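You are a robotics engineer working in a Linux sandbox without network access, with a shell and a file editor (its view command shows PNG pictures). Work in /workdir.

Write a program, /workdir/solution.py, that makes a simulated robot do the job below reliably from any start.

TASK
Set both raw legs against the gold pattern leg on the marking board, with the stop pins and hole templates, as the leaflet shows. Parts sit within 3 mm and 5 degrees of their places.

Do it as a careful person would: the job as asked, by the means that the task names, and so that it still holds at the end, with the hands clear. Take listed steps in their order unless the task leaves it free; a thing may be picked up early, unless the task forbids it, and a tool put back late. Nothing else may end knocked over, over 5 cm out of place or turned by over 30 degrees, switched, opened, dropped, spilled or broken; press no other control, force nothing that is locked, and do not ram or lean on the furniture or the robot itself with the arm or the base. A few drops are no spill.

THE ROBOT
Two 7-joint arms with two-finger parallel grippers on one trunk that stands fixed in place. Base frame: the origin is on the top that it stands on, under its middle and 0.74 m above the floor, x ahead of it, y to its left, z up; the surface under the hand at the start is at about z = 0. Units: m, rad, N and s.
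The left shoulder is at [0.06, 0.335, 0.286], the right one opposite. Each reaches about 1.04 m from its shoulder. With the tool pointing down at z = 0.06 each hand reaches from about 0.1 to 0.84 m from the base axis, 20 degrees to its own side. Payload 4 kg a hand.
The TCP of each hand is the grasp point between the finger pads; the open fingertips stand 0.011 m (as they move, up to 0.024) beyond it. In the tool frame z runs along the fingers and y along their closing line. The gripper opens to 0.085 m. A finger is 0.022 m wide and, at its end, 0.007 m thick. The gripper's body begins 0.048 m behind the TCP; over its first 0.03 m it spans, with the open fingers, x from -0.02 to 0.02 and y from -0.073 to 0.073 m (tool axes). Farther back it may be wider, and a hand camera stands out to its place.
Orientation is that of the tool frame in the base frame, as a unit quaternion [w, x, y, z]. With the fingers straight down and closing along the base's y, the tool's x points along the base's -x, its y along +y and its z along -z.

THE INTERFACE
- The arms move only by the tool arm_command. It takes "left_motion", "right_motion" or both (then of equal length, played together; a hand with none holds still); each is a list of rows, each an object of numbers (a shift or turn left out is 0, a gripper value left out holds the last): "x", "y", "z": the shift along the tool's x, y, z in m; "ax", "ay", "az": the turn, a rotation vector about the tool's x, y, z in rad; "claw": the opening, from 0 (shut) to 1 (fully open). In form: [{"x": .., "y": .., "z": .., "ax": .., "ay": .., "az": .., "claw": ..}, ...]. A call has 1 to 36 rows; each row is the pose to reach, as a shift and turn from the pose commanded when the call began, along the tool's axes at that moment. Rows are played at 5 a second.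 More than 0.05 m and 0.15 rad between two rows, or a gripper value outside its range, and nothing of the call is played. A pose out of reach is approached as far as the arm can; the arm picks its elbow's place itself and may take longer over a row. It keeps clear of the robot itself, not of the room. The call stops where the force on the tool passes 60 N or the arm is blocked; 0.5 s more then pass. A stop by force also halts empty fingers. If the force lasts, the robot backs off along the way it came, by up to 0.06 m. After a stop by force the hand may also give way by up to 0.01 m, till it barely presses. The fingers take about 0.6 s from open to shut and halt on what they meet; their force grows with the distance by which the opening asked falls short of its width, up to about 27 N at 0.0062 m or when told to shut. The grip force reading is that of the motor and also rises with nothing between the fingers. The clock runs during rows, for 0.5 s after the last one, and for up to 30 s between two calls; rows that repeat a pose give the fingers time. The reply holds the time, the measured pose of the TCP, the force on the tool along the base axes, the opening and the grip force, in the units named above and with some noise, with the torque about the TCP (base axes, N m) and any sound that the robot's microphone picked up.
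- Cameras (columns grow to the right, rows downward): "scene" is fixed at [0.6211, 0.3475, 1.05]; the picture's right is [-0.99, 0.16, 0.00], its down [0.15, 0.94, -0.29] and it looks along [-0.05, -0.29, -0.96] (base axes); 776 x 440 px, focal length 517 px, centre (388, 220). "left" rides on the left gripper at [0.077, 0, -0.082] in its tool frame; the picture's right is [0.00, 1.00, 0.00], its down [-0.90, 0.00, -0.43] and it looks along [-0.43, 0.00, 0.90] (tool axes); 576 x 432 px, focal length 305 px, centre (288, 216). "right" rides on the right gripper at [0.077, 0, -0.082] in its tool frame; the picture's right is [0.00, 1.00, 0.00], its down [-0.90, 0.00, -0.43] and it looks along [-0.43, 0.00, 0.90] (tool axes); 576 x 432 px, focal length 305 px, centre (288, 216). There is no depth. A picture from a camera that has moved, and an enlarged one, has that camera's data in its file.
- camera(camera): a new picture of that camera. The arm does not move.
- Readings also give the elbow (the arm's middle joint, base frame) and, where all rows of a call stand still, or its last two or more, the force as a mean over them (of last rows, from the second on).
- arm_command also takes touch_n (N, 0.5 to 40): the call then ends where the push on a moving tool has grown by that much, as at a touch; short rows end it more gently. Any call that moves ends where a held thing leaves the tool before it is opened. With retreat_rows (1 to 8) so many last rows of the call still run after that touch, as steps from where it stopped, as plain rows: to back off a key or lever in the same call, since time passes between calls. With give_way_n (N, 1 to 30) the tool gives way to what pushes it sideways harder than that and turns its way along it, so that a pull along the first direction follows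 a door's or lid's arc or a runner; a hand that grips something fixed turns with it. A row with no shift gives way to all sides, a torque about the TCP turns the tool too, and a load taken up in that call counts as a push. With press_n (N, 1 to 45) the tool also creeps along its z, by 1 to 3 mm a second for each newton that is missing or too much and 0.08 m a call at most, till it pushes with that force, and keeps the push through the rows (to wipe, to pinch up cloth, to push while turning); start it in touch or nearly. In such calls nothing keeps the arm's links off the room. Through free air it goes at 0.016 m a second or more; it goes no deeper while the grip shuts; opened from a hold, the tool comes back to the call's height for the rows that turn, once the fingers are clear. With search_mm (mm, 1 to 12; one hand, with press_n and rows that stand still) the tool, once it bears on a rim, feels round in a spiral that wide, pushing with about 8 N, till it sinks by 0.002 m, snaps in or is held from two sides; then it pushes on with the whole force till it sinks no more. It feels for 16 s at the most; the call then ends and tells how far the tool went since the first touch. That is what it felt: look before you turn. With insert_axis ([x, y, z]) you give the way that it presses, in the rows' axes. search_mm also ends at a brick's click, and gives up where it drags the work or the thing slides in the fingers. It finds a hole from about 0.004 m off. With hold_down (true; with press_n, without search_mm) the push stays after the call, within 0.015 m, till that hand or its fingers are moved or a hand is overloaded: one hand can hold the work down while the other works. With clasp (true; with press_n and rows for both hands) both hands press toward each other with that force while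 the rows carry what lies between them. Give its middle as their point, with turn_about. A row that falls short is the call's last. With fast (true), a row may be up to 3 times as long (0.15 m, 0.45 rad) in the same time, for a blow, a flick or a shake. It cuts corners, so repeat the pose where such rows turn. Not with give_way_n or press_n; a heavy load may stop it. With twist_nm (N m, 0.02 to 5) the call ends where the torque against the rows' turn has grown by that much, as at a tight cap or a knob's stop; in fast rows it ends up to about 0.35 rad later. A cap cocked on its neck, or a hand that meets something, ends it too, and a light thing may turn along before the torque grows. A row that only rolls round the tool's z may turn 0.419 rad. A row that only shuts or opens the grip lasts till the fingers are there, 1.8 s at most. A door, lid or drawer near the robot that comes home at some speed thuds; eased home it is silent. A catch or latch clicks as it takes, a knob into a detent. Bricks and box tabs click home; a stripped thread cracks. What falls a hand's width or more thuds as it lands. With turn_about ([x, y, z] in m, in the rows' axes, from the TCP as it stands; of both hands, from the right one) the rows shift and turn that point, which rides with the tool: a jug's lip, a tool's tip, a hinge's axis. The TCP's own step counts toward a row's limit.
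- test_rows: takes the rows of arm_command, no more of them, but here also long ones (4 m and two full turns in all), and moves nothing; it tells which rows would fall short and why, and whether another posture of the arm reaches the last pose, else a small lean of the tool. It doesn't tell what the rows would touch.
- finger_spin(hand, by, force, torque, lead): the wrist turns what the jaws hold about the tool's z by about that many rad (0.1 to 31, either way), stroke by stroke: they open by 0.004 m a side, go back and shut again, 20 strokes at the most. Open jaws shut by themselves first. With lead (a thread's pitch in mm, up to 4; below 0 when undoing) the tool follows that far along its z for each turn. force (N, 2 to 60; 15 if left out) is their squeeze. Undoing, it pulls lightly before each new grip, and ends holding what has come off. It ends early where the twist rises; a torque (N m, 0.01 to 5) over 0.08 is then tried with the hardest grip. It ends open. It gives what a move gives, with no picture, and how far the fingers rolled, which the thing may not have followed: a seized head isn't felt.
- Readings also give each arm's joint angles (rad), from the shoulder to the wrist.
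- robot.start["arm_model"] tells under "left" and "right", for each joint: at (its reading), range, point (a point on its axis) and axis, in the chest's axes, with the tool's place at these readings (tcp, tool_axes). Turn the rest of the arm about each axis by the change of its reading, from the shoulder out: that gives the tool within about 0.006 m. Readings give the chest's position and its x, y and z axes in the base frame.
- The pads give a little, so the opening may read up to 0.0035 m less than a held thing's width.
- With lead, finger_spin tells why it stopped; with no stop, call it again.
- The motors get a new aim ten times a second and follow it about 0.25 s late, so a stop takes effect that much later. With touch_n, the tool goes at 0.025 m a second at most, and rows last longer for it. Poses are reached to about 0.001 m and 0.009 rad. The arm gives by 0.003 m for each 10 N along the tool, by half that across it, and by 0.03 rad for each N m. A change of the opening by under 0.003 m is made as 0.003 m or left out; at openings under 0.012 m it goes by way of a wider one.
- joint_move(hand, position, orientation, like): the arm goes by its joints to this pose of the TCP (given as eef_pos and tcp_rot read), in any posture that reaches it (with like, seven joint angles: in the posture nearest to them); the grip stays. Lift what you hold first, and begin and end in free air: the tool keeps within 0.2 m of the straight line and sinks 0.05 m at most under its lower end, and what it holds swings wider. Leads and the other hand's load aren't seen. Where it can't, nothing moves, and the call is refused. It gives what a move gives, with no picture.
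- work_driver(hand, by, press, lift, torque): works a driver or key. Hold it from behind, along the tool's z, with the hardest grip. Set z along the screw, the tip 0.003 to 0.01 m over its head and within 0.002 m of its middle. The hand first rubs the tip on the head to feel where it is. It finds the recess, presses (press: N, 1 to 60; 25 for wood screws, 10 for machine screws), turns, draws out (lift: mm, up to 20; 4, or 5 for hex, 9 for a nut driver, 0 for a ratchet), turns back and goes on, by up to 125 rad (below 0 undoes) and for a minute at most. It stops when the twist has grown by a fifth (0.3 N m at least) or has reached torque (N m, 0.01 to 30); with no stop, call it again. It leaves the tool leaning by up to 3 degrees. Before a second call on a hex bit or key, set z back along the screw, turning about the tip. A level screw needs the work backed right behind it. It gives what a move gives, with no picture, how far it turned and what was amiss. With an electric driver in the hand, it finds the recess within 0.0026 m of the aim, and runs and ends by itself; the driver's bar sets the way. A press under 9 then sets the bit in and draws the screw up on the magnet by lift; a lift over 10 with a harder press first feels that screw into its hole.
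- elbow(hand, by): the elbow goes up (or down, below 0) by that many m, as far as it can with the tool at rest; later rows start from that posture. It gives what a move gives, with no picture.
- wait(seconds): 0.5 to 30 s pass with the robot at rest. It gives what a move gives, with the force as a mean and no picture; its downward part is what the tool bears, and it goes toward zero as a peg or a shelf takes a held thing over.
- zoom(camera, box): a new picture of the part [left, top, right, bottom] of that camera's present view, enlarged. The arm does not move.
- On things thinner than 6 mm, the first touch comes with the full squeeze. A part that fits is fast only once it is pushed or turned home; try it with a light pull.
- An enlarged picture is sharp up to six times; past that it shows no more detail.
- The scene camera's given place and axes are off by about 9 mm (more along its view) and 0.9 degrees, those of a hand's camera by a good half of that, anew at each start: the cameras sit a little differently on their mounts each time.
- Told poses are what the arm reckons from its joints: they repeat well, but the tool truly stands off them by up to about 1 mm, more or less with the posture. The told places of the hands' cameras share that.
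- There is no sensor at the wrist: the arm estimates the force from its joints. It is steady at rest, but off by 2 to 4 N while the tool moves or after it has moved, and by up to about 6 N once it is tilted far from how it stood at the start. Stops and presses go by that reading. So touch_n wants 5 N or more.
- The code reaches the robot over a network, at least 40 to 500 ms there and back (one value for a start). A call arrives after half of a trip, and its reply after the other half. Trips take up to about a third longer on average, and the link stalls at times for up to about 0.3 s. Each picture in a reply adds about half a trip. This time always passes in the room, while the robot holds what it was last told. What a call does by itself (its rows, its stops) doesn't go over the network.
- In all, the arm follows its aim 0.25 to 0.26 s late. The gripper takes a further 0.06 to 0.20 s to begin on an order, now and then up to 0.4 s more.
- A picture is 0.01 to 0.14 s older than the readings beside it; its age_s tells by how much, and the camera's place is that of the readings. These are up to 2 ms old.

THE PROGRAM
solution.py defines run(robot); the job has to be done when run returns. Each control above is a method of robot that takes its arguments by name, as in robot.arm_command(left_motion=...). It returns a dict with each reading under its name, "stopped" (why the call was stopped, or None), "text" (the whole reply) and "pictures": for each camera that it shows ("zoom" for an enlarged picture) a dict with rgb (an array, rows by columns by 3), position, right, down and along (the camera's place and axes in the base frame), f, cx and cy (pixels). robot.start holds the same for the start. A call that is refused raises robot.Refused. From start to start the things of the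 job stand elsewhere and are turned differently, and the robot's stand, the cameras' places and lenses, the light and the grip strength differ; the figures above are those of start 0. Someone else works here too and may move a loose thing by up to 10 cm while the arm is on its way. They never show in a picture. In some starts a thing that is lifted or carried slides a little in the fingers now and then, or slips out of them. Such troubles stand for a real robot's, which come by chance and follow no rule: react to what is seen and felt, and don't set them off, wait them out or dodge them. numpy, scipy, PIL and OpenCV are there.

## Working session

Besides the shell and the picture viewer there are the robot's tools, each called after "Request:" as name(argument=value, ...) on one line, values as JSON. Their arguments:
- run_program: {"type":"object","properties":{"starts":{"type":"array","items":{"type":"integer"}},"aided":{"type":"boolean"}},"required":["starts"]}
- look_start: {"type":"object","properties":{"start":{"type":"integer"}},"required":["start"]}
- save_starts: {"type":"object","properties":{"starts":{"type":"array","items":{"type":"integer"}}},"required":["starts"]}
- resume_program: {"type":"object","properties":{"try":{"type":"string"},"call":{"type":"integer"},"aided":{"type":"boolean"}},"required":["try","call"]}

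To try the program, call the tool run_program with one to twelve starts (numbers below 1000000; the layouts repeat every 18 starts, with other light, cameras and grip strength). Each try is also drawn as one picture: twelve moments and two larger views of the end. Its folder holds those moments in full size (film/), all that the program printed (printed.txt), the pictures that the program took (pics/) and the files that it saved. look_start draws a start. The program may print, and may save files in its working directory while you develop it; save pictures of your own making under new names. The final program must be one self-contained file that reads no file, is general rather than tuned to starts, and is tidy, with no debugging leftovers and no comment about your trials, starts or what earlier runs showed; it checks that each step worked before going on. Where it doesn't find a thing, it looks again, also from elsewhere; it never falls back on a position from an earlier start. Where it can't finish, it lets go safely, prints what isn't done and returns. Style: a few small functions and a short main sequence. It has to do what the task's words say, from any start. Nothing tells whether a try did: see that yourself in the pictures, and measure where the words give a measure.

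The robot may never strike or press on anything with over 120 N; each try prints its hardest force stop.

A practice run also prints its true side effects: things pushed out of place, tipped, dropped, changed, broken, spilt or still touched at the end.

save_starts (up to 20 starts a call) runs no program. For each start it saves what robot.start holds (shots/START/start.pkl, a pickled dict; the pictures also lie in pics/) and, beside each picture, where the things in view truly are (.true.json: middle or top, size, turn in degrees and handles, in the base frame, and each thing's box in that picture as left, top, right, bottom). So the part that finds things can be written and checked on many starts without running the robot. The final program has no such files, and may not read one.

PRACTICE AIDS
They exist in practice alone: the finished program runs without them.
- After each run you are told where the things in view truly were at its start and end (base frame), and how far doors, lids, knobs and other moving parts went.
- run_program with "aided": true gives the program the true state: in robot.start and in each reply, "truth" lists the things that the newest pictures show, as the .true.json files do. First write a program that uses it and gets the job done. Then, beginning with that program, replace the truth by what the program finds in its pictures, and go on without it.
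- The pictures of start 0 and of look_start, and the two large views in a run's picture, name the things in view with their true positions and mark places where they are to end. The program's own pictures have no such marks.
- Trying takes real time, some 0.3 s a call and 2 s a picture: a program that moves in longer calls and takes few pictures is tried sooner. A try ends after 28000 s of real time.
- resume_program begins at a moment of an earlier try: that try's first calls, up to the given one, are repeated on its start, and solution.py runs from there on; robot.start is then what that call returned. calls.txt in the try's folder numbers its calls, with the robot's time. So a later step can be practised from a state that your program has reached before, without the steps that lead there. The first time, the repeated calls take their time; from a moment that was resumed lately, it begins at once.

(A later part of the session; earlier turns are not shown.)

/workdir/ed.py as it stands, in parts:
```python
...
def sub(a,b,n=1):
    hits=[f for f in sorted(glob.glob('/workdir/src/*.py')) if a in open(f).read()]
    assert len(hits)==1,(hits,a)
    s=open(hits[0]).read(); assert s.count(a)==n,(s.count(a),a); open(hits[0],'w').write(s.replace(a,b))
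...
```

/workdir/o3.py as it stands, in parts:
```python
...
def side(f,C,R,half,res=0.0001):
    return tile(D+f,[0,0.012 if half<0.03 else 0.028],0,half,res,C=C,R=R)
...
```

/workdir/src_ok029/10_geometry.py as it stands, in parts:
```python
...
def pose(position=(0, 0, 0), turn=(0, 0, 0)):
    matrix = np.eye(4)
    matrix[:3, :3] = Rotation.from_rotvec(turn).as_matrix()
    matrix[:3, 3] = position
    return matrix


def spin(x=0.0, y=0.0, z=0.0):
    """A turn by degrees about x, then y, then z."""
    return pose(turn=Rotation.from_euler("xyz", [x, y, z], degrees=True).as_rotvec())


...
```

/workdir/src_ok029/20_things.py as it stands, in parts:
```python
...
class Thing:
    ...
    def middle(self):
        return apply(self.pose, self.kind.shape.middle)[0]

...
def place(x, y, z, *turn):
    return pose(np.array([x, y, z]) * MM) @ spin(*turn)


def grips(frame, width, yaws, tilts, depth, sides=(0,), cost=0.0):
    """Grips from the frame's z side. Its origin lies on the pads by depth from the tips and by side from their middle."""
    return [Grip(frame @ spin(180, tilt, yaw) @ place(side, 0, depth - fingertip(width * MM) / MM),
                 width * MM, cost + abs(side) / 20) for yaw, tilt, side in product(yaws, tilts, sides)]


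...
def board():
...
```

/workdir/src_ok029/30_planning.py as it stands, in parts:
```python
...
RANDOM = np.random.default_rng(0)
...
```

```bash
cd /workdir && cat src/40_vision.py
```

```text
# ---------------------------------------------------------------- seeing

TONES = np.float32([[1 / 3, 1, 0], [1 / 3, -1, 1], [1 / 3, 0, -1]])


def smoothed(rgb):
    return cv2.GaussianBlur(rgb.astype(np.float32), (0, 0), 0.8) + 10


def tones(rgb):
    """Brightness, redness and yellowness, as logarithms so that shadows keep their colour."""
    return np.log(smoothed(rgb)) @ TONES


def wood_tone(rgb):
    pixels = tones(rgb)[::3, ::3].reshape(-1, 3)
    return np.median(pixels[(pixels[:, 1] > 0.08) & (pixels[:, 2] > 0.1)], axis=0)


def sample(image, pixels):
    flat = pixels.reshape(len(pixels), -1, 2).astype(np.float32)
    return cv2.remap(image, flat, None, cv2.INTER_LINEAR).reshape(pixels.shape[:-1] + image.shape[2:])


class View:
    """A picture from a hand camera, with what is known to be in the way of things in it."""

    def __init__(self, picture, mount, wood, hand):
        axes = np.transpose([picture["right"], picture["down"], picture["along"]])
        self.told = pose(picture["position"], turn_of(axes))
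        self.pose = self.told @ mount
        self.focal, self.centre = picture["f"], np.array([picture["cx"], picture["cy"]]) - 0.5
        self.size = np.array(picture["rgb"].shape[1::-1])
        self.shades, self.image = smoothed(picture["rgb"]), tones(picture["rgb"]) - np.float32(wood)
        self.image[..., 0] -= np.median(self.image[..., 0])
        self.hand = hand

    @property
    def eye(self):
        return self.pose[:3, 3]

    def pixels(self, points):
        seen = (points - self.eye) @ self.pose[:3, :3]
        return seen[..., :2] / np.maximum(seen[..., 2:], 0.01) * self.focal + self.centre

    def scale(self, point):
        """Pixels to a metre at that point."""
        return self.focal / norm(point - self.eye)

    def shows(self, points, things):
        pixels = self.pixels(points)
        shown = ((pixels > 3) & (pixels < self.size - 4)).all(1)
        for thing in [self.hand] + things:
            back = inv(thing.pose)
            shown[shown] = ~thing.kind.shape.hides(apply(back, points[shown]), apply(back, self.eye)[0])
        return shown

    def outline(self, thing, things):
        """The edge bits of the thing that this picture should show."""
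        bits = thing.kind.shape.outline(apply(inv(thing.pose), self.eye)[0])
        return bits[self.shows(apply(thing.pose, thing.kind.shape.at[bits]), things)]

    def colour(self, name):
        """How well each pixel has that colour, from 0 to 1."""
        light, red, yellow = cv2.split(self.image)
        grey = np.minimum((-red - yellow - 0.17) / 0.1, np.minimum(-yellow - 0.04, red + 0.36) / 0.05)
        fits = {"blue": lambda: np.minimum(-red - 0.28, -yellow - 0.25) / 0.08,
                "gold": lambda: np.minimum(yellow - red - 0.1, -red - 0.01) / 0.05,
                "red": lambda: np.minimum(red - 0.8 * yellow - 0.12, red + 0.04) / 0.12,
                "grey": lambda: grey,
                "dark": lambda: np.minimum(np.minimum(-light / 4 - red - yellow - 0.2, 2 * red + 0.72) / 0.12, (0.25 - light) / 0.3),
                "pale": lambda: np.minimum((light - 0.1) / 0.2, np.minimum(-red - 0.06, red + 0.36) / 0.05),
                "wood": lambda: np.minimum((light - 0.06) / 0.15, (0.09 - abs(red)) / 0.04)}
        return fits[name]().clip(0, 1)


EDGE_WEIGHTS = np.float32([1, 2, 2])
RESTING = (0.01, 0.01, 1e-5, 1e-5, 1e-5, 0.2)
UNSURE = (0.01, 0.01, 0.008, 0.01, 0.01, 0.2)
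FALLEN = (0.008, 0.008, 0.002, 0.12, 0.12, 0.2)
ASKEW = (0.003, 0.003, 0.003, 0.05, 0.05, 0.05)
BOLTED = (0.003, 0.003, 0.002, 0.004, 0.004, 0.005)
HELD = (0.004, 0.002, 0.004, 0.015, 0.06, 0.03)
STARTS = np.vstack([np.zeros(6), RANDOM.normal(size=(23, 6))])


def edge_profiles(view, ends, reach):
    """For bits between two pixel ends: their middles, normals, and the edge strength along each normal."""
    middle, along = ends.mean(0), ends[1] - ends[0]
    normal = unit(along[:, ::-1] * (-1, 1))
    offsets = np.arange(-reach - 1, reach + 2)
    line = middle[:, None] + np.linspace(-0.45, 0.45, 5)[:, None] * along[:, None]
    values = sample(view.shades, line[:, :, None] + offsets[:, None] * normal[:, None, None]).mean(1)
    values = values / (values.mean(1, keepdims=True) + 1) @ TONES
    return middle, normal, norm((values[:, 2:] - values[:, :-2]) * EDGE_WEIGHTS, axis=2)


def match_edges(view, thing, bits, within):
    """The likeliest edge for each bit within about that distance: its pixel, normal and weight."""
    shape, sigma = thing.kind.shape, max(within * view.scale(thing.middle), 1.2)
    ends = view.pixels(apply(thing.pose, shape.at[bits] + shape.half[bits] * [[[-1]], [[1]]]))
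    reach = int(2.5 * sigma) + 1
    middle, normal, strength = edge_profiles(view, ends, reach)
    before, here, after = strength[:, :-2], strength[:, 1:-1], strength[:, 2:]
    offsets = np.arange(1 - reach, reach) + 0.5 * (after - before) / np.maximum(2 * here - before - after, 1e-6)
    merit = ((here >= before) & (here > after)) * here**2 / (here**2 + 0.12**2) * np.exp(-0.5 * (offsets / sigma)**2)
    best = np.arange(len(bits)), (merit * here**0.3).argmax(1)
    length = np.minimum(norm(ends[1] - ends[0], axis=1) / view.scale(thing.middle) / (4 * MM), 1)
    return middle + normal * offsets[best][:, None].clip(-reach, reach), normal, merit[best], length


def fit(scene, spread, things, first):
    """Fit the numbers x, each about 0 +- spread, so that the (view, thing) pairs of scene(x) match the pictures."""
    x, spread = np.zeros(len(spread)), np.asarray(spread)
    bits = [view.outline(thing, things) for view, thing in scene(x)]
    for within in np.geomspace(first, 0.3 * MM, 8) if any(map(len, bits)) else ():
        edges = [match_edges(*pair, shown, within) if len(shown) else None for pair, shown in zip(scene(x), bits)]

        def misses(x):
            return np.concatenate([
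                ((view.pixels(apply(thing.pose, thing.kind.shape.at[shown])) - edge[0]) * edge[1]).sum(1)
                / max(0.5 * within * view.scale(thing.middle), 0.7)
                for (view, thing), shown, edge in zip(scene(x), bits, edges) if edge])

        miss, trust = misses(x), np.concatenate([edge[2] * edge[3] for edge in edges if edge])
        slopes = np.transpose([misses(x + step) - miss for step in np.diag(spread) / 100]) * 100
        step = np.zeros(len(x))
        for _ in range(5):
            weighted = slopes.T * trust / (1 + (miss + slopes @ step)**2) / 4
            step = -np.linalg.solve(weighted @ slopes + np.eye(len(x)), weighted @ miss + x / spread)
        x = x + step * spread
    return x


def offset(views, group, things, spread, first, frame):
    """The motion that brings the group of things to where the pictures show it, spread along the frame's axes."""
    def motion(x):
        return frame @ pose(x[:3], x[3:]) @ inv(frame)

    def scene(x):
        shift = motion(x)
        return [(view, thing.moved(shift)) for view in views for thing in group]

    return motion(fit(scene, spread, things, first))


def refine(views, thing, things, spread, first=2 * MM):
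    return thing.moved(offset(views, [thing], things, spread, first, pose(thing.middle)))


def lower_parts(*things):
    points = np.vstack([thing.skin for thing in things])
    return points[points[:, 2] < points[:, 2].min() + 0.09]


def right_way_round(view, thing):
    """From -1 to 1: whether the thing's light end shows lighter than its dark end, on the side that faces the eye."""
    if not thing.kind.ends:
        return 0.0
    ends = np.array(thing.kind.ends[0 if apply(inv(thing.pose), view.eye)[0, 2] > 0.06 else -1]) * MM
    light, dark = sample(view.image, view.pixels(apply(thing.pose, ends)))[:, 0]
    return np.clip(light - dark, -1, 1)


def quality(view, thing, things, share=0.15):
    """How well the thing shows where it is thought to be, from 0 to 1, if that share of its outline is in sight."""
    shape, bits = thing.kind.shape, view.outline(thing, things)
    if len(bits) < max(share * len(shape.outline(apply(inv(thing.pose), view.eye)[0])), 10):
        return 0.0
    _, _, merit, length = match_edges(view, thing, bits, 0.5 * MM)
    owner = shape.owner[bits]
    pieces = [owner == k for k in range(len(shape.pieces)) if (owner == k).mean() > 0.12]
    if not pieces:
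        return 0.0
    weakest = min(np.average(merit[piece], weights=length[piece]) for piece in pieces)
    colour = sample(view.colour(thing.kind.colour), view.pixels(apply(thing.pose, shape.inner[bits[owner >= 0]]))).mean()
    return np.average(merit, weights=length) * min(1.0, colour / 0.4) * min(1.0, 0.4 + 2 * weakest)


def best_fit(views, thing, things, spread, frame, share=0.15):
    """Of fits from many starts around the thing's pose, the one that suits the last view best; and how well."""
    marks = {}
    for start in STARTS * spread:
        guess = thing.moved(frame @ pose(start[:3], start[3:]) @ inv(frame))
        found = guess.moved(offset(views, [guess], things, spread, 4 * MM, frame))
        marks[found] = quality(views[-1], found, things, share)
    found = max(marks, key=lambda found: marks[found] - 12 * norm(found.skin - thing.skin, axis=1).mean())
    return found, marks[found]


def edge_maps(view, step):
    """Edge strength for eight directions, spread out by the step in pixels."""
    image = cv2.GaussianBlur(view.image * EDGE_WEIGHTS, (0, 0), max(step / 4, 0.3))
    dx, dy = (cv2.Sobel(image, -1, k, 1 - k) * max(step / 4, 1) / 4 for k in (1, 0))
    strength = (dx * dx + dy * dy).sum(2)
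    angle = np.arctan2(2 * (dx * dy).sum(2), (dx * dx - dy * dy).sum(2))
    strength = strength / (strength + 0.15**2)
    wide = np.ones((int(step) | 1,) * 2)
    maps = np.array([cv2.GaussianBlur(cv2.dilate(strength * np.exp(4 * np.cos(angle - k * np.pi / 4) - 4), wide),
                                      (0, 0), step / 3) for k in range(8)])
    return maps - 0.5 * np.array([cv2.blur(one, (int(8 * step),) * 2) for one in maps])


def search(view, kind, rests, spot, reach, things):
    """Poses near the spot, in any of those rests and yaws, that suit the picture best."""
    shape = kind.shape
    step = max(shape.radius / 25, reach / 12)
    grid = box(*[np.arange(-reach, reach + MM / 10, step)] * 2, [0])
    edges, colour = edge_maps(view, max(step * view.scale(spot), 1)), view.colour(kind.colour)
    found = []
    for rest in rests:
        yaws = 360 / (kind.turns if rest[2, 2] > 0.9 else 1)
        for yaw in np.arange(0, yaws, np.degrees(2 * step / shape.radius)):
            at = spin(z=yaw) @ rest
            at = shifted(at, (spot - apply(at, shape.balance)[0]) * (1, 1, 0))
            bits = view.outline(Thing(kind, at), things)
            if len(bits) < 12:
                continue
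            length = norm(shape.half[bits], axis=1).cumsum()
            bits = bits[np.searchsorted(length, np.linspace(0, length[-1], 90))]
            points = apply(at, shape.at[bits])
            along = view.pixels(apply(at, shape.at[bits] + shape.half[bits])) - view.pixels(points)
            way = (np.arctan2(along[:, 1], along[:, 0]) * 8 / np.pi + 4).round().astype(int) % 8
            u, v = view.pixels(points + grid[:, None]).round().clip(0, view.size - 1).astype(int).transpose(2, 0, 1)
            inner = sample(colour, view.pixels(apply(at, shape.inner[bits[::2]]) + grid[:, None]))
            score = edges[way, v, u].mean(1) + 0.3 * inner.mean(1)
            found.append((score.max(), Thing(kind, shifted(at, grid[score.argmax()]))))
    best = [thing for _, thing in sorted(found, key=lambda pair: -pair[0])[:5]]
    turned = [thing.moved(pose(thing.middle) @ spin(z=180) @ pose(-thing.middle)) for thing in best[:3]]
    return best + turned + [Thing(kind, thing.pose @ spin(z=180)) for thing in best[:3] if kind is TEMPLATE], step


def spots(view, kind, centre, things, floor):
    """Places around the centre, just over the floor, with a patch of the kind's colour and size."""
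    cell = max(kind.shape.radius / 12, 3 * MM)
    axis = np.arange(-0.45, 0.45, cell)
    points = box(axis, axis, [min(kind.shape.middle[2], 0.015)]) + centre * (1, 1, 0)
    points[:, 2] += floor(points)
    colour = sample(view.colour(kind.colour), view.pixels(points).reshape(len(axis), -1, 2)).ravel()
    colour[colour > 0] *= view.shows(points[colour > 0], things)
    size = np.ptp(kind.shape.corners, axis=0)[:2].mean() / cell
    near, far = (cv2.GaussianBlur(colour.reshape(len(axis), -1), (0, 0), size * k) for k in (0.35, 1.0))
    score = near - 0.8 * far
    peaks = np.flatnonzero((score == cv2.dilate(score, np.ones((int(size) | 1,) * 2))) & (score > 0.1))
    return points[peaks[np.argsort(-score.ravel()[peaks])]]
```

```bash
cd /workdir && cat src/50_arm.py src/60_bench.py
```

```text
# ---------------------------------------------------------------- one arm

class Arm:
    def __init__(self, robot, side):
        self.robot, self.side = robot, side
        points = np.array(robot.start["arm_model"][side]["point"]) + robot.start["chest position"]
        self.shoulder = np.r_[points[0, :2], points[1, 2]]
        self.mount, self.wood = np.eye(4), wood_tone(robot.start["pictures"][side]["rgb"])
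        self.load = None            # what the fingers hold, with its pose in the tool frame
        self.tried = []             # the tool poses of its grips since a part was last seated; others are preferred
        self.neighbour = None       # the other arm where it parks
        self.board_views, self.parked = [], False
        self.read(robot.start)

    def read(self, reply):
        turn = Rotation.from_quat(np.roll(reply[f"{self.side}_tcp_rot"], -1)).as_rotvec()
        self.tool = pose(reply[f"{self.side}_eef_pos"], turn)
        self.gap, self.elbow = reply[f"{self.side}_finger_gap"], np.array(reply[f"{self.side}_elbow"])

    def call(self, control, **arguments):
        """Use a control of the robot; tell whether it ran to its end."""
        try:
            reply = control(**arguments)
        except self.robot.Refused:
            return False
        self.read(reply)
        self.parked = False
        return not reply["stopped"]

    def play(self, rows, **options):
        gap = self.gap
        arrived = self.call(self.robot.arm_command, **{f"{self.side}_motion": rows}, **options)
        if self.load and self.gap < max(gap, 0.008) - 4 * MM:
            name, self.load = self.load.kind.name, None
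            raise Trouble(f"the {name} slipped out of the fingers")
        return arrived

    def follow(self, way, **options):
        """Go through the poses and come to rest, with the elbow kept up; tell whether nothing stopped the hand."""
        for part in np.array_split(way, len(way) // (14 if self.load else 8) + 1):
            if not self.load and min(self.tool[2, 3], *part[:, 2, 3]) > ALOFT and self.swing(part[-1]):
                continue
            steps = inv(self.tool) @ np.vstack([part, part[[-1, -1]]])
            rows = [dict(zip(("x", "y", "z", "ax", "ay", "az"), map(float, np.r_[step[:3, 3], turn_of(step)])))
                    for step in steps]
            if not self.play(rows, **options):
                return False
            if not options and norm(self.elbow - posture(self.shoulder, self.tool[None])[1]) > 0.06:
                self.call(self.robot.elbow, hand=self.side, by=0.3)
        return True

    def slide(self, goal, step=0.01, **options):
        return self.follow(between(self.tool, goal, step, 0.05), **options)

    def set_gap(self, gap):
        self.play([{"claw": float(np.clip(gap / 0.085, 0, 1))}] * 3)

    def swing(self, tool):
        """Bring the arm by its joints, in free air, to that pose in the posture that the plans count on."""
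        signs = (-1, 1, 1, 1, 1, 1, 1) if self.side == "left" else (1, 1, -1, 1, -1, 1, -1)
        like = posture(self.shoulder, tool[None])[0][0] * signs
        turn = np.roll(Rotation.from_matrix(tool[:3, :3]).as_quat(), 1)
        return self.call(self.robot.joint_move, hand=self.side, position=tool[:3, 3].tolist(),
                         orientation=turn.tolist(), like=like.tolist())

    def view_of(self, picture):
        return View(picture, self.mount, self.wood, Thing(hand_in_view(round(self.gap, 3)), self.tool))

    def picture(self):
        return self.view_of(self.robot.camera(camera=self.side)["pictures"][self.side])

    def close_up(self, view, points, spare):
        """An enlarged picture of those points of the view, with so much to spare around them."""
        pixels, spare = view.pixels(points).clip(0, view.size), spare * view.scale(points.mean(0))
        low, high = pixels.min(0) - spare, pixels.max(0) + spare
        half = view.size / 2 * np.clip(((high - low) / view.size).max(), 1 / 6, 1)
        middle = ((low + high) / 2).clip(half, view.size - half)
        frame = np.r_[middle - half, middle + half].round().astype(int).tolist()
        return self.view_of(self.robot.zoom(camera=self.side, box=frame)["pictures"]["zoom"])

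    def pictures(self, *things):
        """The whole view, and a close one of the lower parts of the things."""
        view = self.picture()
        return [view, self.close_up(view, lower_parts(*things), 0.012)]


# ---------------------------------------------------------------- finding things

LOOKOUTS = [(0.2, 0), (0, -0.3), (0, 0.3), (-0.15, -0.2), (0.05, -0.45), (-0.1, 0.2), (0.1, 0.4), (-0.1, 0)]


def any_side():
    return RANDOM.uniform(0, 2 * np.pi)


class Bench:
    """The two arms and what is known of the things around them."""

    def __init__(self, robot):
        self.arms = [Arm(robot, "left"), Arm(robot, "right")]
        self.wanted = {LEAFLET: 1, GOLD: 1, RAW: 2, BLOCK: 1, TEMPLATE: 2, PIN: 2}
        self.things = [Thing(STAND, np.eye(4))]
        self.board = None
        self.seated = {}            # the part of each step that is done
        self.thorough = False       # whether things may lie askew or on each other

    def besides(self, thing):
        return [other for other in self.things if other is not thing]

    def loose(self):
        return [thing for thing in self.things if thing.kind in self.wanted and thing not in self.seated.values()]

    def missing(self, kind):
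        return self.wanted[kind] > sum(thing.kind is kind for thing in self.things)

    def other(self, arm):
        return self.arms[arm is self.arms[0]]

    def travel(self, arm, *goals):
        """Move the hand, with what it holds, clear of everything to the first goal that it can get to."""
        other = self.other(arm)
        things = self.things + [body_of(other.shoulder, other.tool)]
        free = np.array(goals)[np.isfinite(effort(arm.shoulder, np.array(goals), arm.gap, things, arm.load))]
        for goal in free[:8]:
            way, _ = find_way(arm.shoulder, arm.tool, goal, arm.gap, things, arm.load)
            if way is not None:
                break
        else:
            raise Trouble("there is no free way")
        if not arm.follow(way) or difference(arm.tool, goal)[0] > 0.01:
            raise Trouble("the arm did not get there")

    def park(self, arm):
        if not arm.parked:
            self.travel(arm, *parking_poses(arm.shoulder, self.things))
            arm.parked = True

    def look_at(self, point, arms=None, side=None, height=0.43):
        """Bring a camera to that height over the point, if wished from that side; return its arm."""
        turns = np.array([spin(180, tilt, yaw) for tilt, yaw in product(range(-30, 61, 15), range(0, 360, 20))])
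        cameras = turns @ CAMERA
        sights = cameras[:, :3, 2]
        lengths = height / -np.minimum(sights[:, 2], -0.1)
        tools = shifted(turns, point - lengths[:, None] * sights - cameras[:, :3, 3])
        wish = unit(np.r_[(0, 0) if side is None else -0.6 * np.array([np.cos(side), np.sin(side)]), -1])
        costs = {arm: effort(arm.shoulder, tools, 0.085, self.things) + 3 * norm(sights - wish, axis=1)
                 + norm(tools[:, :3, 3] - arm.shoulder, axis=1) + 0.15 * norm(turn_of(inv(arm.tool) @ tools), axis=1)
                 + 0.3 * arm.parked for arm in arms or self.arms}
        arm = min(costs, key=lambda arm: costs[arm].min())
        if self.board:
            self.park(self.other(arm))
        self.travel(arm, *tools[np.argsort(costs[arm])[:40:2]])
        return arm

    def has_room(self, view, thing):
        """Whether the thing is neither inside a known one nor just the picture of one of its kind over again."""
        others = [other for other in self.things
                  if (thing.kind, other.kind) != (PIN, BLOCK) and other.kind not in (WALL, LEAFLET)]
        behind = view.eye + 1.5 * (apply(thing.pose, thing.kind.shape.inner) - view.eye)
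        own = view.shows(behind, [other for other in others if other.kind is thing.kind]).sum()
        return own > 0.4 * view.shows(behind, []).sum() and all(
            norm(thing.middle - other.middle) > 0.012
            and other.kind.shape.distance(apply(inv(other.pose), thing.skin)).min() > -4 * MM for other in others)

    def settled(self, view, thing):
        """The thing, fitted with any tilt and moved along the line of sight till it lies on something."""
        for first in (6 * MM, 3 * MM, 2 * MM):
            shifts = np.arange(-0.05, 0.02, MM)[:, None] * unit(thing.middle - view.eye)
            touching = clearance((thing.skin + shifts[:, None]) @ np.eye(3, 4), self.things) < 0
            thing = refine([view], thing.moved(pose(shifts[touching.argmax()])), self.things, FALLEN, first)
        return thing

    def identify(self, arm, view, kind, spot, rests):
        """The thing of that kind near the spot, or None."""
        reach = 0.012 + kind.shape.radius / 3
        close = arm.close_up(view, spot[None], kind.shape.radius + reach)
        floor = self.floor_under(spot[None])[0] * (rests is kind.rests)
        candidates, step = search(close, kind, raised(rests, floor), spot, reach, self.things)
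        fitted = [refine([close], thing, self.things, RESTING if self.board else UNSURE, step) for thing in candidates]
        fallen = [self.settled(close, thing) for thing in fitted if self.thorough]
        marks = {thing: quality(close, thing, self.things, 0.5) - 0.1 * (thing in fallen) for thing in fitted + fallen}
        return max((thing for thing in marks if marks[thing] > kind.sure and self.has_room(close, thing)), default=None,
                   key=lambda thing: marks[thing] + 0.15 * right_way_round(close, thing))

    def locate(self, views, thing):
        """Measure anew where a loose thing is; tell whether it shows there."""
        at_rest = any(np.allclose(thing.pose[2], rest[2], atol=5e-4) for rest in thing.kind.rests)
        found = refine(views, thing, self.things, RESTING if at_rest else ASKEW, 3 * MM)
        seen = max(quality(view, found, self.besides(thing)) for view in views) > SURE
        if seen:
            thing.pose = found.pose
        return seen

    def place_of(self, step):
        return Thing(step.kind, self.board.pose @ step.place)

    def drift(self, views, part, without=None):
        """How the board with its seated parts shows moved in these pictures, near the part."""
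        group = [self.board] + [thing for thing in self.seated.values() if thing is not without]
        return offset(views, group, self.besides(without) + [part], BOLTED, 3 * MM, pose(part.middle))

    def sight_seat(self, arm, view, step):
        """The part that a close look shows at or near the step's place, or None, and whether it sits well."""
        part, known = self.place_of(step), self.seated.get(step)
        views = [view, arm.close_up(view, lower_parts(part), 0.012)]
        drift = self.drift(views, part, known)
        found, mark = best_fit(views, part.moved(drift), self.besides(known), ASKEW, pose(part.middle), 0.4)
        if mark < step.kind.sure or step.kind is TEMPLATE and right_way_round(views[-1], found) < 0:
            return None, False
        found = found.moved(inv(drift))
        return found, found.off(part.pose) < 3 * MM

    def seat(self, step):
        self.seated[step] = self.place_of(step)
        self.things.append(self.seated[step])
        for arm in self.arms:
            arm.tried.clear()

    def floor_under(self, points):
        """The height of the board under the points that are over it, and zero for the others."""
        if not self.board:
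            return np.zeros(len(points))
        return 0.016 * (abs(apply(inv(self.board.pose), points)[:, :2]).max(1) < 0.12)

    def could_be_at(self, kind, spot):
        x, y, _ = apply(inv(self.board.pose), spot)[0]
        free = self.thorough or clearance(np.r_[spot[:2], 0.012, 0][None], self.things) > 6 * MM
        return free and (0.15 < x < 0.45 if kind is LEAFLET else -0.4 < x < 0.33) and abs(y) < 0.62

    def detect(self, arm, centre):
        """Bring what is known of the things around the centre up to date with the arm's camera."""
        view = arm.picture()
        for thing in self.loose():
            if (view.shows(thing.skin, self.besides(thing)).mean() > 0.8 and not self.locate([view], thing)
                    and not self.locate([arm.close_up(view, thing.skin, 0.012)], thing)):
                self.things.remove(thing)
        for step in STEPS:
            if step not in self.seated and self.missing(step.kind) and quality(view, self.place_of(step), self.things) > 0.2:
                part, sits = self.sight_seat(arm, view, step)
                if sits:
                    self.seat(step)
                elif part and self.has_room(view, part):
                    self.things.append(part)
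        for kind in filter(self.missing, self.wanted):
            places = [(spot, kind.rests) for spot in spots(view, kind, centre, self.things, self.floor_under)
                      if self.could_be_at(kind, spot)]
            if kind is PIN:
                places = [(hole, [pose((0, 0, 0.008))]) for block in self.things if block.kind is BLOCK
                          for hole in apply(block.pose, [(-0.025, 0, 0.03), (0.025, 0, 0.03)])] + places
            for spot, rests in places[:8]:
                in_full_view = view.shows(circle(*spot, 0.04, 6), []).all() and view.shows(spot[None], self.things)[0]
                if self.missing(kind) and in_full_view:
                    self.things += filter(None, [self.identify(arm, view, kind, spot, rests)])

    def survey(self, first, side=None):
        """Look at the first point, and then over the bench from ever other sides till every thing is found."""
        centres = [first * (1, 1, 0)] * (3 if self.thorough else 1)
        for turn, centre in enumerate([*centres, *apply(self.board.pose, np.array(2 * LOOKOUTS) @ np.eye(2, 3))]):
            self.thorough |= turn > len(LOOKOUTS)
            with suppress(Trouble):
                self.detect(self.look_at(centre, side=side), centre)
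            if not any(map(self.missing, self.wanted)):
                break
            side = any_side() if self.thorough or turn > 2 else None
        self.wanted.update({kind: 0 for kind in (LEAFLET, BLOCK) if self.missing(kind)})
        self.thorough = True

    def find_anew(self, arm, part):
        """Raise the hand clear of where the part was let go, and see where it and all others are now."""
        self.things.append(part)
        with suppress(Trouble):
            self.look_at(part.middle * (1, 1, 0), [arm])
        self.things.remove(part)
        self.inspect()
        self.survey(part.middle, any_side())

    def inspect(self):
        """Look at the seated parts, from all sides if need be, and forget those that never show in their seats."""
        doubtful = list(self.seated)
        for side in (None, *any_side() + np.pi * np.array([0, 1, 0.5, 1.5])):
            if doubtful:
                with suppress(Trouble):
                    arm = self.look_at(self.board.middle, side=side)
                    view = arm.picture()
                    doubtful = [step for step in doubtful if not self.sight_seat(arm, view, step)[1]]
        for step in doubtful:
            self.things.remove(self.seated.pop(step))

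    def find_board(self):
        for arm in self.arms:
            arm.slide(raised(arm.tool, max(0.37 - arm.tool[2, 3], 0)), 0.025)
            arm.swing(pose(arm.tool[:3, 3]) @ spin(x=180))
        arm = self.arms[0]
        for x, y in [(0.38, 0.0), (0.45, 0.1), (0.3, 0.2), (0.35, -0.1)]:
            view = self.look_at(np.array([x, y, 0]), [arm], side=np.pi / 2).picture()
            for spot in spots(view, BOARD, np.array([0.4, 0, 0]), self.things, self.floor_under)[:2]:
                self.board = self.identify(arm, view, BOARD, spot, BOARD.rests)
                if self.board:
                    self.board.pose = pose(self.board.pose[:3, 3] * (1, 1, 0), turn_of(self.board.pose) * (0, 0, 1))
                    shoulders = apply(inv(self.board.pose), [arm.shoulder for arm in self.arms])
                    wall = self.board.pose @ pose((max(0.42, shoulders[:, 0].max() + 0.105), 0, 0))
                    self.things += [self.board, Thing(WALL, wall)]
                    for one, other in (self.arms, self.arms[::-1]):
                        one.neighbour = body_of(other.shoulder, parking_poses(other.shoulder, self.things)[0])
                    return
        raise Trouble("the marking board is not to be seen")

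    def calibrate(self, arm, height):
        """Learn from more pictures of the board, taken from two sides, how the camera sits on the hand."""
        views, first = arm.board_views, self.board.pose
        toward = np.arctan2(*(arm.shoulder - self.board.middle)[1::-1])
        for side in (-1.4, 1.4):
            self.look_at(self.board.middle, [arm], toward + side, height)
            views.append(arm.close_up(arm.picture(), self.board.skin, 0.02))

        def scene(x):
            for view in views:
                view.pose = view.told @ arm.mount @ pose(x[:3], x[3:6])
            return [(view, Thing(BOARD, first @ pose((x[6], x[7], 0), (0, 0, x[8])))) for view in views]

        x = fit(scene, [0.004, 0.004, 0.007, 0.01, 0.01, 0.01, 0.01, 0.01, 0.02], self.things, 8 * MM)
        self.board.pose = scene(x)[0][1].pose
        arm.mount = arm.mount @ pose(x[:3], x[3:6])
```

```bash
cd /workdir && cat src/70_job.py
```

```text
# ---------------------------------------------------------------- the job

HOVER = 22 * MM
PROBES = [(0, 0), (1.5, 0), (-1.5, 0), (0, 1.5), (0, -1.5), (3, 0), (-3, 0)]    # mm along and across the line of sight


def over(bench, step, goal, height, aside):
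    """A pose so high over the rim of the step's seat at the goal, and so many of the step's biases aside."""
    return shifted(raised(goal, step.kind.sink + height), bench.board.pose[:3, :3] @ step.bias * aside * MM)


def way_cost(bench, move, limit):
    """What it costs to carry the thing as the move says; infinite if there is no way within the limit."""
    shoulder, things = move.arm.shoulder, bench.besides(move.thing) + [move.arm.neighbour]
    load = Thing(move.thing.kind, inv(move.grip.pose))
    with suppress(Trouble):
        start = raised(lift_off(shoulder, move.tool, move.grip.width, things, load), LIFT)
        end = over(bench, move.step, move.goal, HOVER, 12) if move.step else raised(move.goal, LIFT)
        return find_way(shoulder, start, end @ move.grip.pose, move.grip.width, things, load, 15 * limit)[1] / 15
    return np.inf


def choose(bench, step):
    """The easiest move of a loose part to the step's place, or else to a spot where it can be taken anew."""
    goal, parts = bench.place_of(step).pose, [thing for thing in bench.loose() if thing.kind is step.kind]
    for aim, count in [(step, 0), (None, 60), (None, 200)]:
        spots, best, least = free_spots(step.kind, bench.things, bench.board, count), None, np.inf
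        options = [replace(move, step=aim) for part in parts
                   for move in islice(moves(bench.arms, part, goal, bench.besides(part), spots), 8)]
        for move in sorted(options, key=lambda move: move.cost):
            cost = move.cost + way_cost(bench, move, least - move.cost)
            if cost < least:
                best, least = move, cost
        if best:
            return best
        for move in options:
            move.arm.tried.append(move.goal @ move.grip.pose)
    bench.things = [thing for thing in bench.things if thing not in parts]
    raise Trouble(f"no {step.kind.name} can be brought to its place")


def approach(bench, move):
    move.arm.tried.append(move.tool)
    bench.park(bench.other(move.arm))
    move.arm.set_gap(move.grip.width + FINGER_ROOM)
    bench.travel(move.arm, move.tool @ BACK_OFF)


def take(bench, move):
    """Close in on the thing in stages, looking at it before each, and grip it."""
    arm, thing = move.arm, move.thing
    bench.things.remove(thing)
    for ahead in (pose((0, 0, -0.035)), np.eye(4)):
        if not bench.locate(arm.pictures(thing), thing):
            raise Trouble(f"the {thing.kind.name} is not where it was")
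        arm.slide(move.tool @ ahead, 0.005, touch_n=10)
        if difference(arm.tool, move.tool @ ahead)[0] > 3.5 * MM:
            raise Trouble(f"the fingers did not get to the {thing.kind.name}")
    arm.set_gap(0)
    if abs(arm.gap - move.grip.width) > 4.5 * MM:
        raise Trouble(f"the fingers missed the {thing.kind.name}")
    arm.load = thing.moved(inv(arm.tool))


def lift(bench, move):
    """Take up the load's weight, draw it in if it stands too far out for the arm's strength, and raise it."""
    arm = move.arm
    start = lift_off(arm.shoulder, arm.tool, arm.gap, bench.things, arm.load)
    move.thing.pose = start @ arm.load.pose
    corners = [arm.tool, raised(arm.tool, 8 * MM), raised(start, 8 * MM), raised(start, LIFT)]
    if not arm.follow(np.vstack([between(a, b, 0.006, 0.05) for a, b in pairwise(corners)])):
        raise Trouble(f"the {move.thing.kind.name} did not come up")


def sight_load(bench, arm, goal):
    """Measure how the load sits in the fingers, where it may have slid or turned; return the pictures if they show it."""
    held = arm.load.moved(arm.tool)
    views = arm.pictures(held, Thing(held.kind, goal))
    held, mark = best_fit(views, held, bench.things, HELD, arm.tool)
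    if mark > SURE:
        arm.load = held.moved(inv(arm.tool))
        return views


def insert(bench, move):
    """Carry the load to its place and lower it by sight and touch till it is in its seat."""
    arm, sink = move.arm, move.step.kind.sink

    def seen_goal():
        views = sight_load(bench, arm, move.goal)
        if not views:
            raise Trouble(f"the {move.step.name} does not sit in the fingers as it should")
        return bench.drift(views, arm.load.moved(arm.tool)) @ move.goal

    def lower(goal, height, aside, pace):
        arm.slide(over(bench, move.step, goal, height, aside) @ inv(arm.load.pose), pace, touch_n=15)

    bench.travel(arm, over(bench, move.step, move.goal, HOVER, 12) @ inv(arm.load.pose))
    across = arm.tool[:3, 1] * (1, 1, 0)
    for probe in np.array(PROBES) * MM @ [np.cross(across, (0, 0, 1)), across]:
        lower(seen_goal(), 8 * MM, 6, 0.005)
        goal = seen_goal()
        for stage in [(3.5 * MM, 6, 0.003), (3.5 * MM, 1, 0.003), (-4 * MM - sink, 1, 0.002)]:
            lower(shifted(goal, probe), *stage)
        if (arm.tool @ arm.load.pose)[2, 3] < goal[2, 3] + 3 * MM + sink / 5:
            sight_load(bench, arm, goal)
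            if arm.load.moved(arm.tool).off(goal) < 4 * MM:
                return
        lower(goal, 12 * MM, 1, 0.005)
    raise Trouble(f"the {move.step.name} does not go down")


def hover(bench, arm, goal):
    """Bring the load level just over a free spot."""
    bench.travel(arm, raised(goal, LIFT) @ inv(arm.load.pose))
    sight_load(bench, arm, goal)
    arm.slide(raised(goal, 8 * MM) @ inv(arm.load.pose), 0.005, touch_n=10)


def touch_down(arm):
    height = arm.load.moved(arm.tool).skin[:, 2].min()
    arm.slide(raised(arm.tool, -height - 8 * MM), 0.002, touch_n=10)


def put_back(bench, move):
    """Set down what the hand still holds, where it came from if there is a way."""
    arm = move.arm
    with suppress(Trouble):
        if arm.load:
            arm.set_gap(0)
            hover(bench, arm, move.thing.pose)
    with suppress(Trouble):
        if arm.load:
            touch_down(arm)


def let_go(move):
    """Open the fingers and draw them back; return the part as it was last between them."""
    arm = move.arm
    part = arm.load.moved(arm.tool) if arm.load else Thing(move.thing.kind, arm.tool @ inv(move.grip.pose))
    arm.load = None
    arm.set_gap(move.grip.width + FINGER_ROOM)
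    arm.slide(arm.tool @ BACK_OFF, 0.008)
    return part


def carry_out(bench, move):
    """Take the part, put it down and see what came of it."""
    arm, step = move.arm, move.step
    approach(bench, move)
    try:
        take(bench, move)
        lift(bench, move)
        if step:
            insert(bench, move)
        else:
            hover(bench, arm, move.goal)
            touch_down(arm)
    except Trouble as trouble:
        print(f"Trying again: {trouble}")
        put_back(bench, move)
        step = None
    part = let_go(move)
    if not step:
        bench.find_anew(arm, part)
        return
    bench.seat(step)
    if not bench.sight_seat(arm, arm.picture(), step)[1]:
        bench.inspect()


def work_on(bench, step):
    """Look where the parts are now, and move one toward the step's place."""
    nearest = min((thing.middle for thing in bench.loose() if thing.kind is step.kind), default=bench.board.middle,
                  key=lambda middle: norm(middle - bench.board.middle))
    bench.survey((2 * nearest + bench.board.middle) / 3)
    if step not in bench.seated:
        carry_out(bench, choose(bench, step))


def do_steps(bench):
    """Work through the steps in order, till a look from above shows all parts in their seats."""
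    turns = dict.fromkeys(STEPS, 20)
    while step := next((step for step in STEPS if step not in bench.seated), None):
        if not turns[step]:
            raise Trouble(f"the {step.name} could not be seated")
        turns[step] -= 1
        try:
            work_on(bench, step)
            if len(bench.seated) == len(STEPS):
                bench.inspect()
        except Trouble as trouble:
            print(f"Trying again: {trouble}")


def run(robot):
    bench = Bench(robot)
    try:
        bench.find_board()
        for arm in bench.arms:
            bench.calibrate(arm, 0.43)
        bench.survey(apply(bench.board.pose, (0.25, 0, 0))[0])
        for arm in bench.arms:
            with suppress(Trouble):
                bench.calibrate(arm, 0.16)
        do_steps(bench)
    except Trouble as trouble:
        print(f"Stopped: {trouble}. Not done:", ", ".join(step.name for step in STEPS if step not in bench.seated))
    for arm in bench.arms:
        with suppress(Trouble):
            bench.park(arm)
```

```bash
cd /workdir && cat ed.py && cat > tidy1.py <<'EOF'
from ed import sub
sub('''            bits += [(a + (b - a) * (i + 0.5) / count, (b - a) / count / 2, left, right, (k, k, k)) for i in range(count)]
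''','''            half = (b - a) / count / 2
            bits += [(a + half * (2 * i + 1), half, left, right, (k, k, k)) for i in range(count)]
''')
sub('''    """Grips from the frame's z side. Its origin lies on the pads by depth from the tips and by side from their middle."""
''','''    """Grips from the frame's z side, with its origin on the pads: by depth from the tips, by side from the middle."""
''')
sub('''    holds = (grips(place(0, 0, 16), 42, (0, 180), upright, 7) + grips(place(0, 0, 17), 18, (90, 270), upright, 5, cost=0.5)
''','''    holds = (grips(place(0, 0, 16), 42, (0, 180), upright, 7)
             + grips(place(0, 0, 17), 18, (90, 270), upright, 5, cost=0.5)
''')
sub('''        spot = board.pose @ pose(RANDOM.uniform((-0.3, -0.42, 0), (0.16, 0.42, 0))) @ spin(z=RANDOM.uniform(0, 360)) @ rest
''','''        position = RANDOM.uniform((-0.3, -0.42, 0), (0.16, 0.42, 0))
        spot = board.pose @ pose(position) @ spin(z=RANDOM.uniform(0, 360)) @ rest
''')
sub('''        grey = np.minimum((-red - yellow - 0.17) / 0.1, np.minimum(-yellow - 0.04, red + 0.36) / 0.05)
        fits = {"blue": lambda: np.minimum(-red - 0.28, -yellow - 0.25) / 0.08,
                "gold": lambda: np.minimum(yellow - red - 0.1, -red - 0.01) / 0.05,
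                "red": lambda: np.minimum(red - 0.8 * yellow - 0.12, red + 0.04) / 0.12,
                "grey": lambda: grey,
                "dark": lambda: np.minimum(np.minimum(-light / 4 - red - yellow - 0.2, 2 * red + 0.72) / 0.12, (0.25 - light) / 0.3),
                "pale": lambda: np.minimum((light - 0.1) / 0.2, np.minimum(-red - 0.06, red + 0.36) / 0.05),
                "wood": lambda: np.minimum((light - 0.06) / 0.15, (0.09 - abs(red)) / 0.04)}
        return fits[name]().clip(0, 1)
''','''        margins = {"blue": [(-red - 0.28) / 0.08, (-yellow - 0.25) / 0.08],
                   "gold": [(yellow - red - 0.1) / 0.05, (-red - 0.01) / 0.05],
                   "red": [(red - 0.8 * yellow - 0.12) / 0.12, (red + 0.04) / 0.12],
                   "grey": [(-red - yellow - 0.17) / 0.1, (-yellow - 0.04) / 0.05, (red + 0.36) / 0.05],
                   "dark": [(-light / 4 - red - yellow - 0.2) / 0.12, (red + 0.36) / 0.06, (0.25 - light) / 0.3],
                   "pale": [(light - 0.1) / 0.2, (-red - 0.06) / 0.05, (red + 0.36) / 0.05],
                   "wood": [(light - 0.06) / 0.15, (0.09 - abs(red)) / 0.04]}
        return np.min(margins[name], axis=0).clip(0, 1)
''') if False else None
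EOF
awk 'length > 120 {print FILENAME": "FNR": "length}' src/*.py
```

```text
import glob
def sub(a,b,n=1):
    hits=[f for f in sorted(glob.glob('/workdir/src/*.py')) if a in open(f).read()]
    assert len(hits)==1,(hits,a)
    s=open(hits[0]).read(); assert s.count(a)==n,(s.count(a),a); open(hits[0],'w').write(s.replace(a,b))
def cut(a,z,b):
    """replace from a up to (not including) z"""
    hits=[f for f in sorted(glob.glob('/workdir/src/*.py')) if a in open(f).read()]
    assert len(hits)==1,(hits,a)
    s=open(hits[0]).read(); assert s.count(a)==1; i=s.index(a); j=s.index(z,i+1) if z else len(s); open(hits[0],'w').write(s[:i]+b+s[j:])
src/10_geometry.py: 107: 122
src/20_things.py: 61: 122
src/20_things.py: 108: 123
src/30_planning.py: 276: 123
src/40_vision.py: 73: 133
src/40_vision.py: 178: 121
src/60_bench.py: 154: 125
src/70_job.py: 78: 122
```

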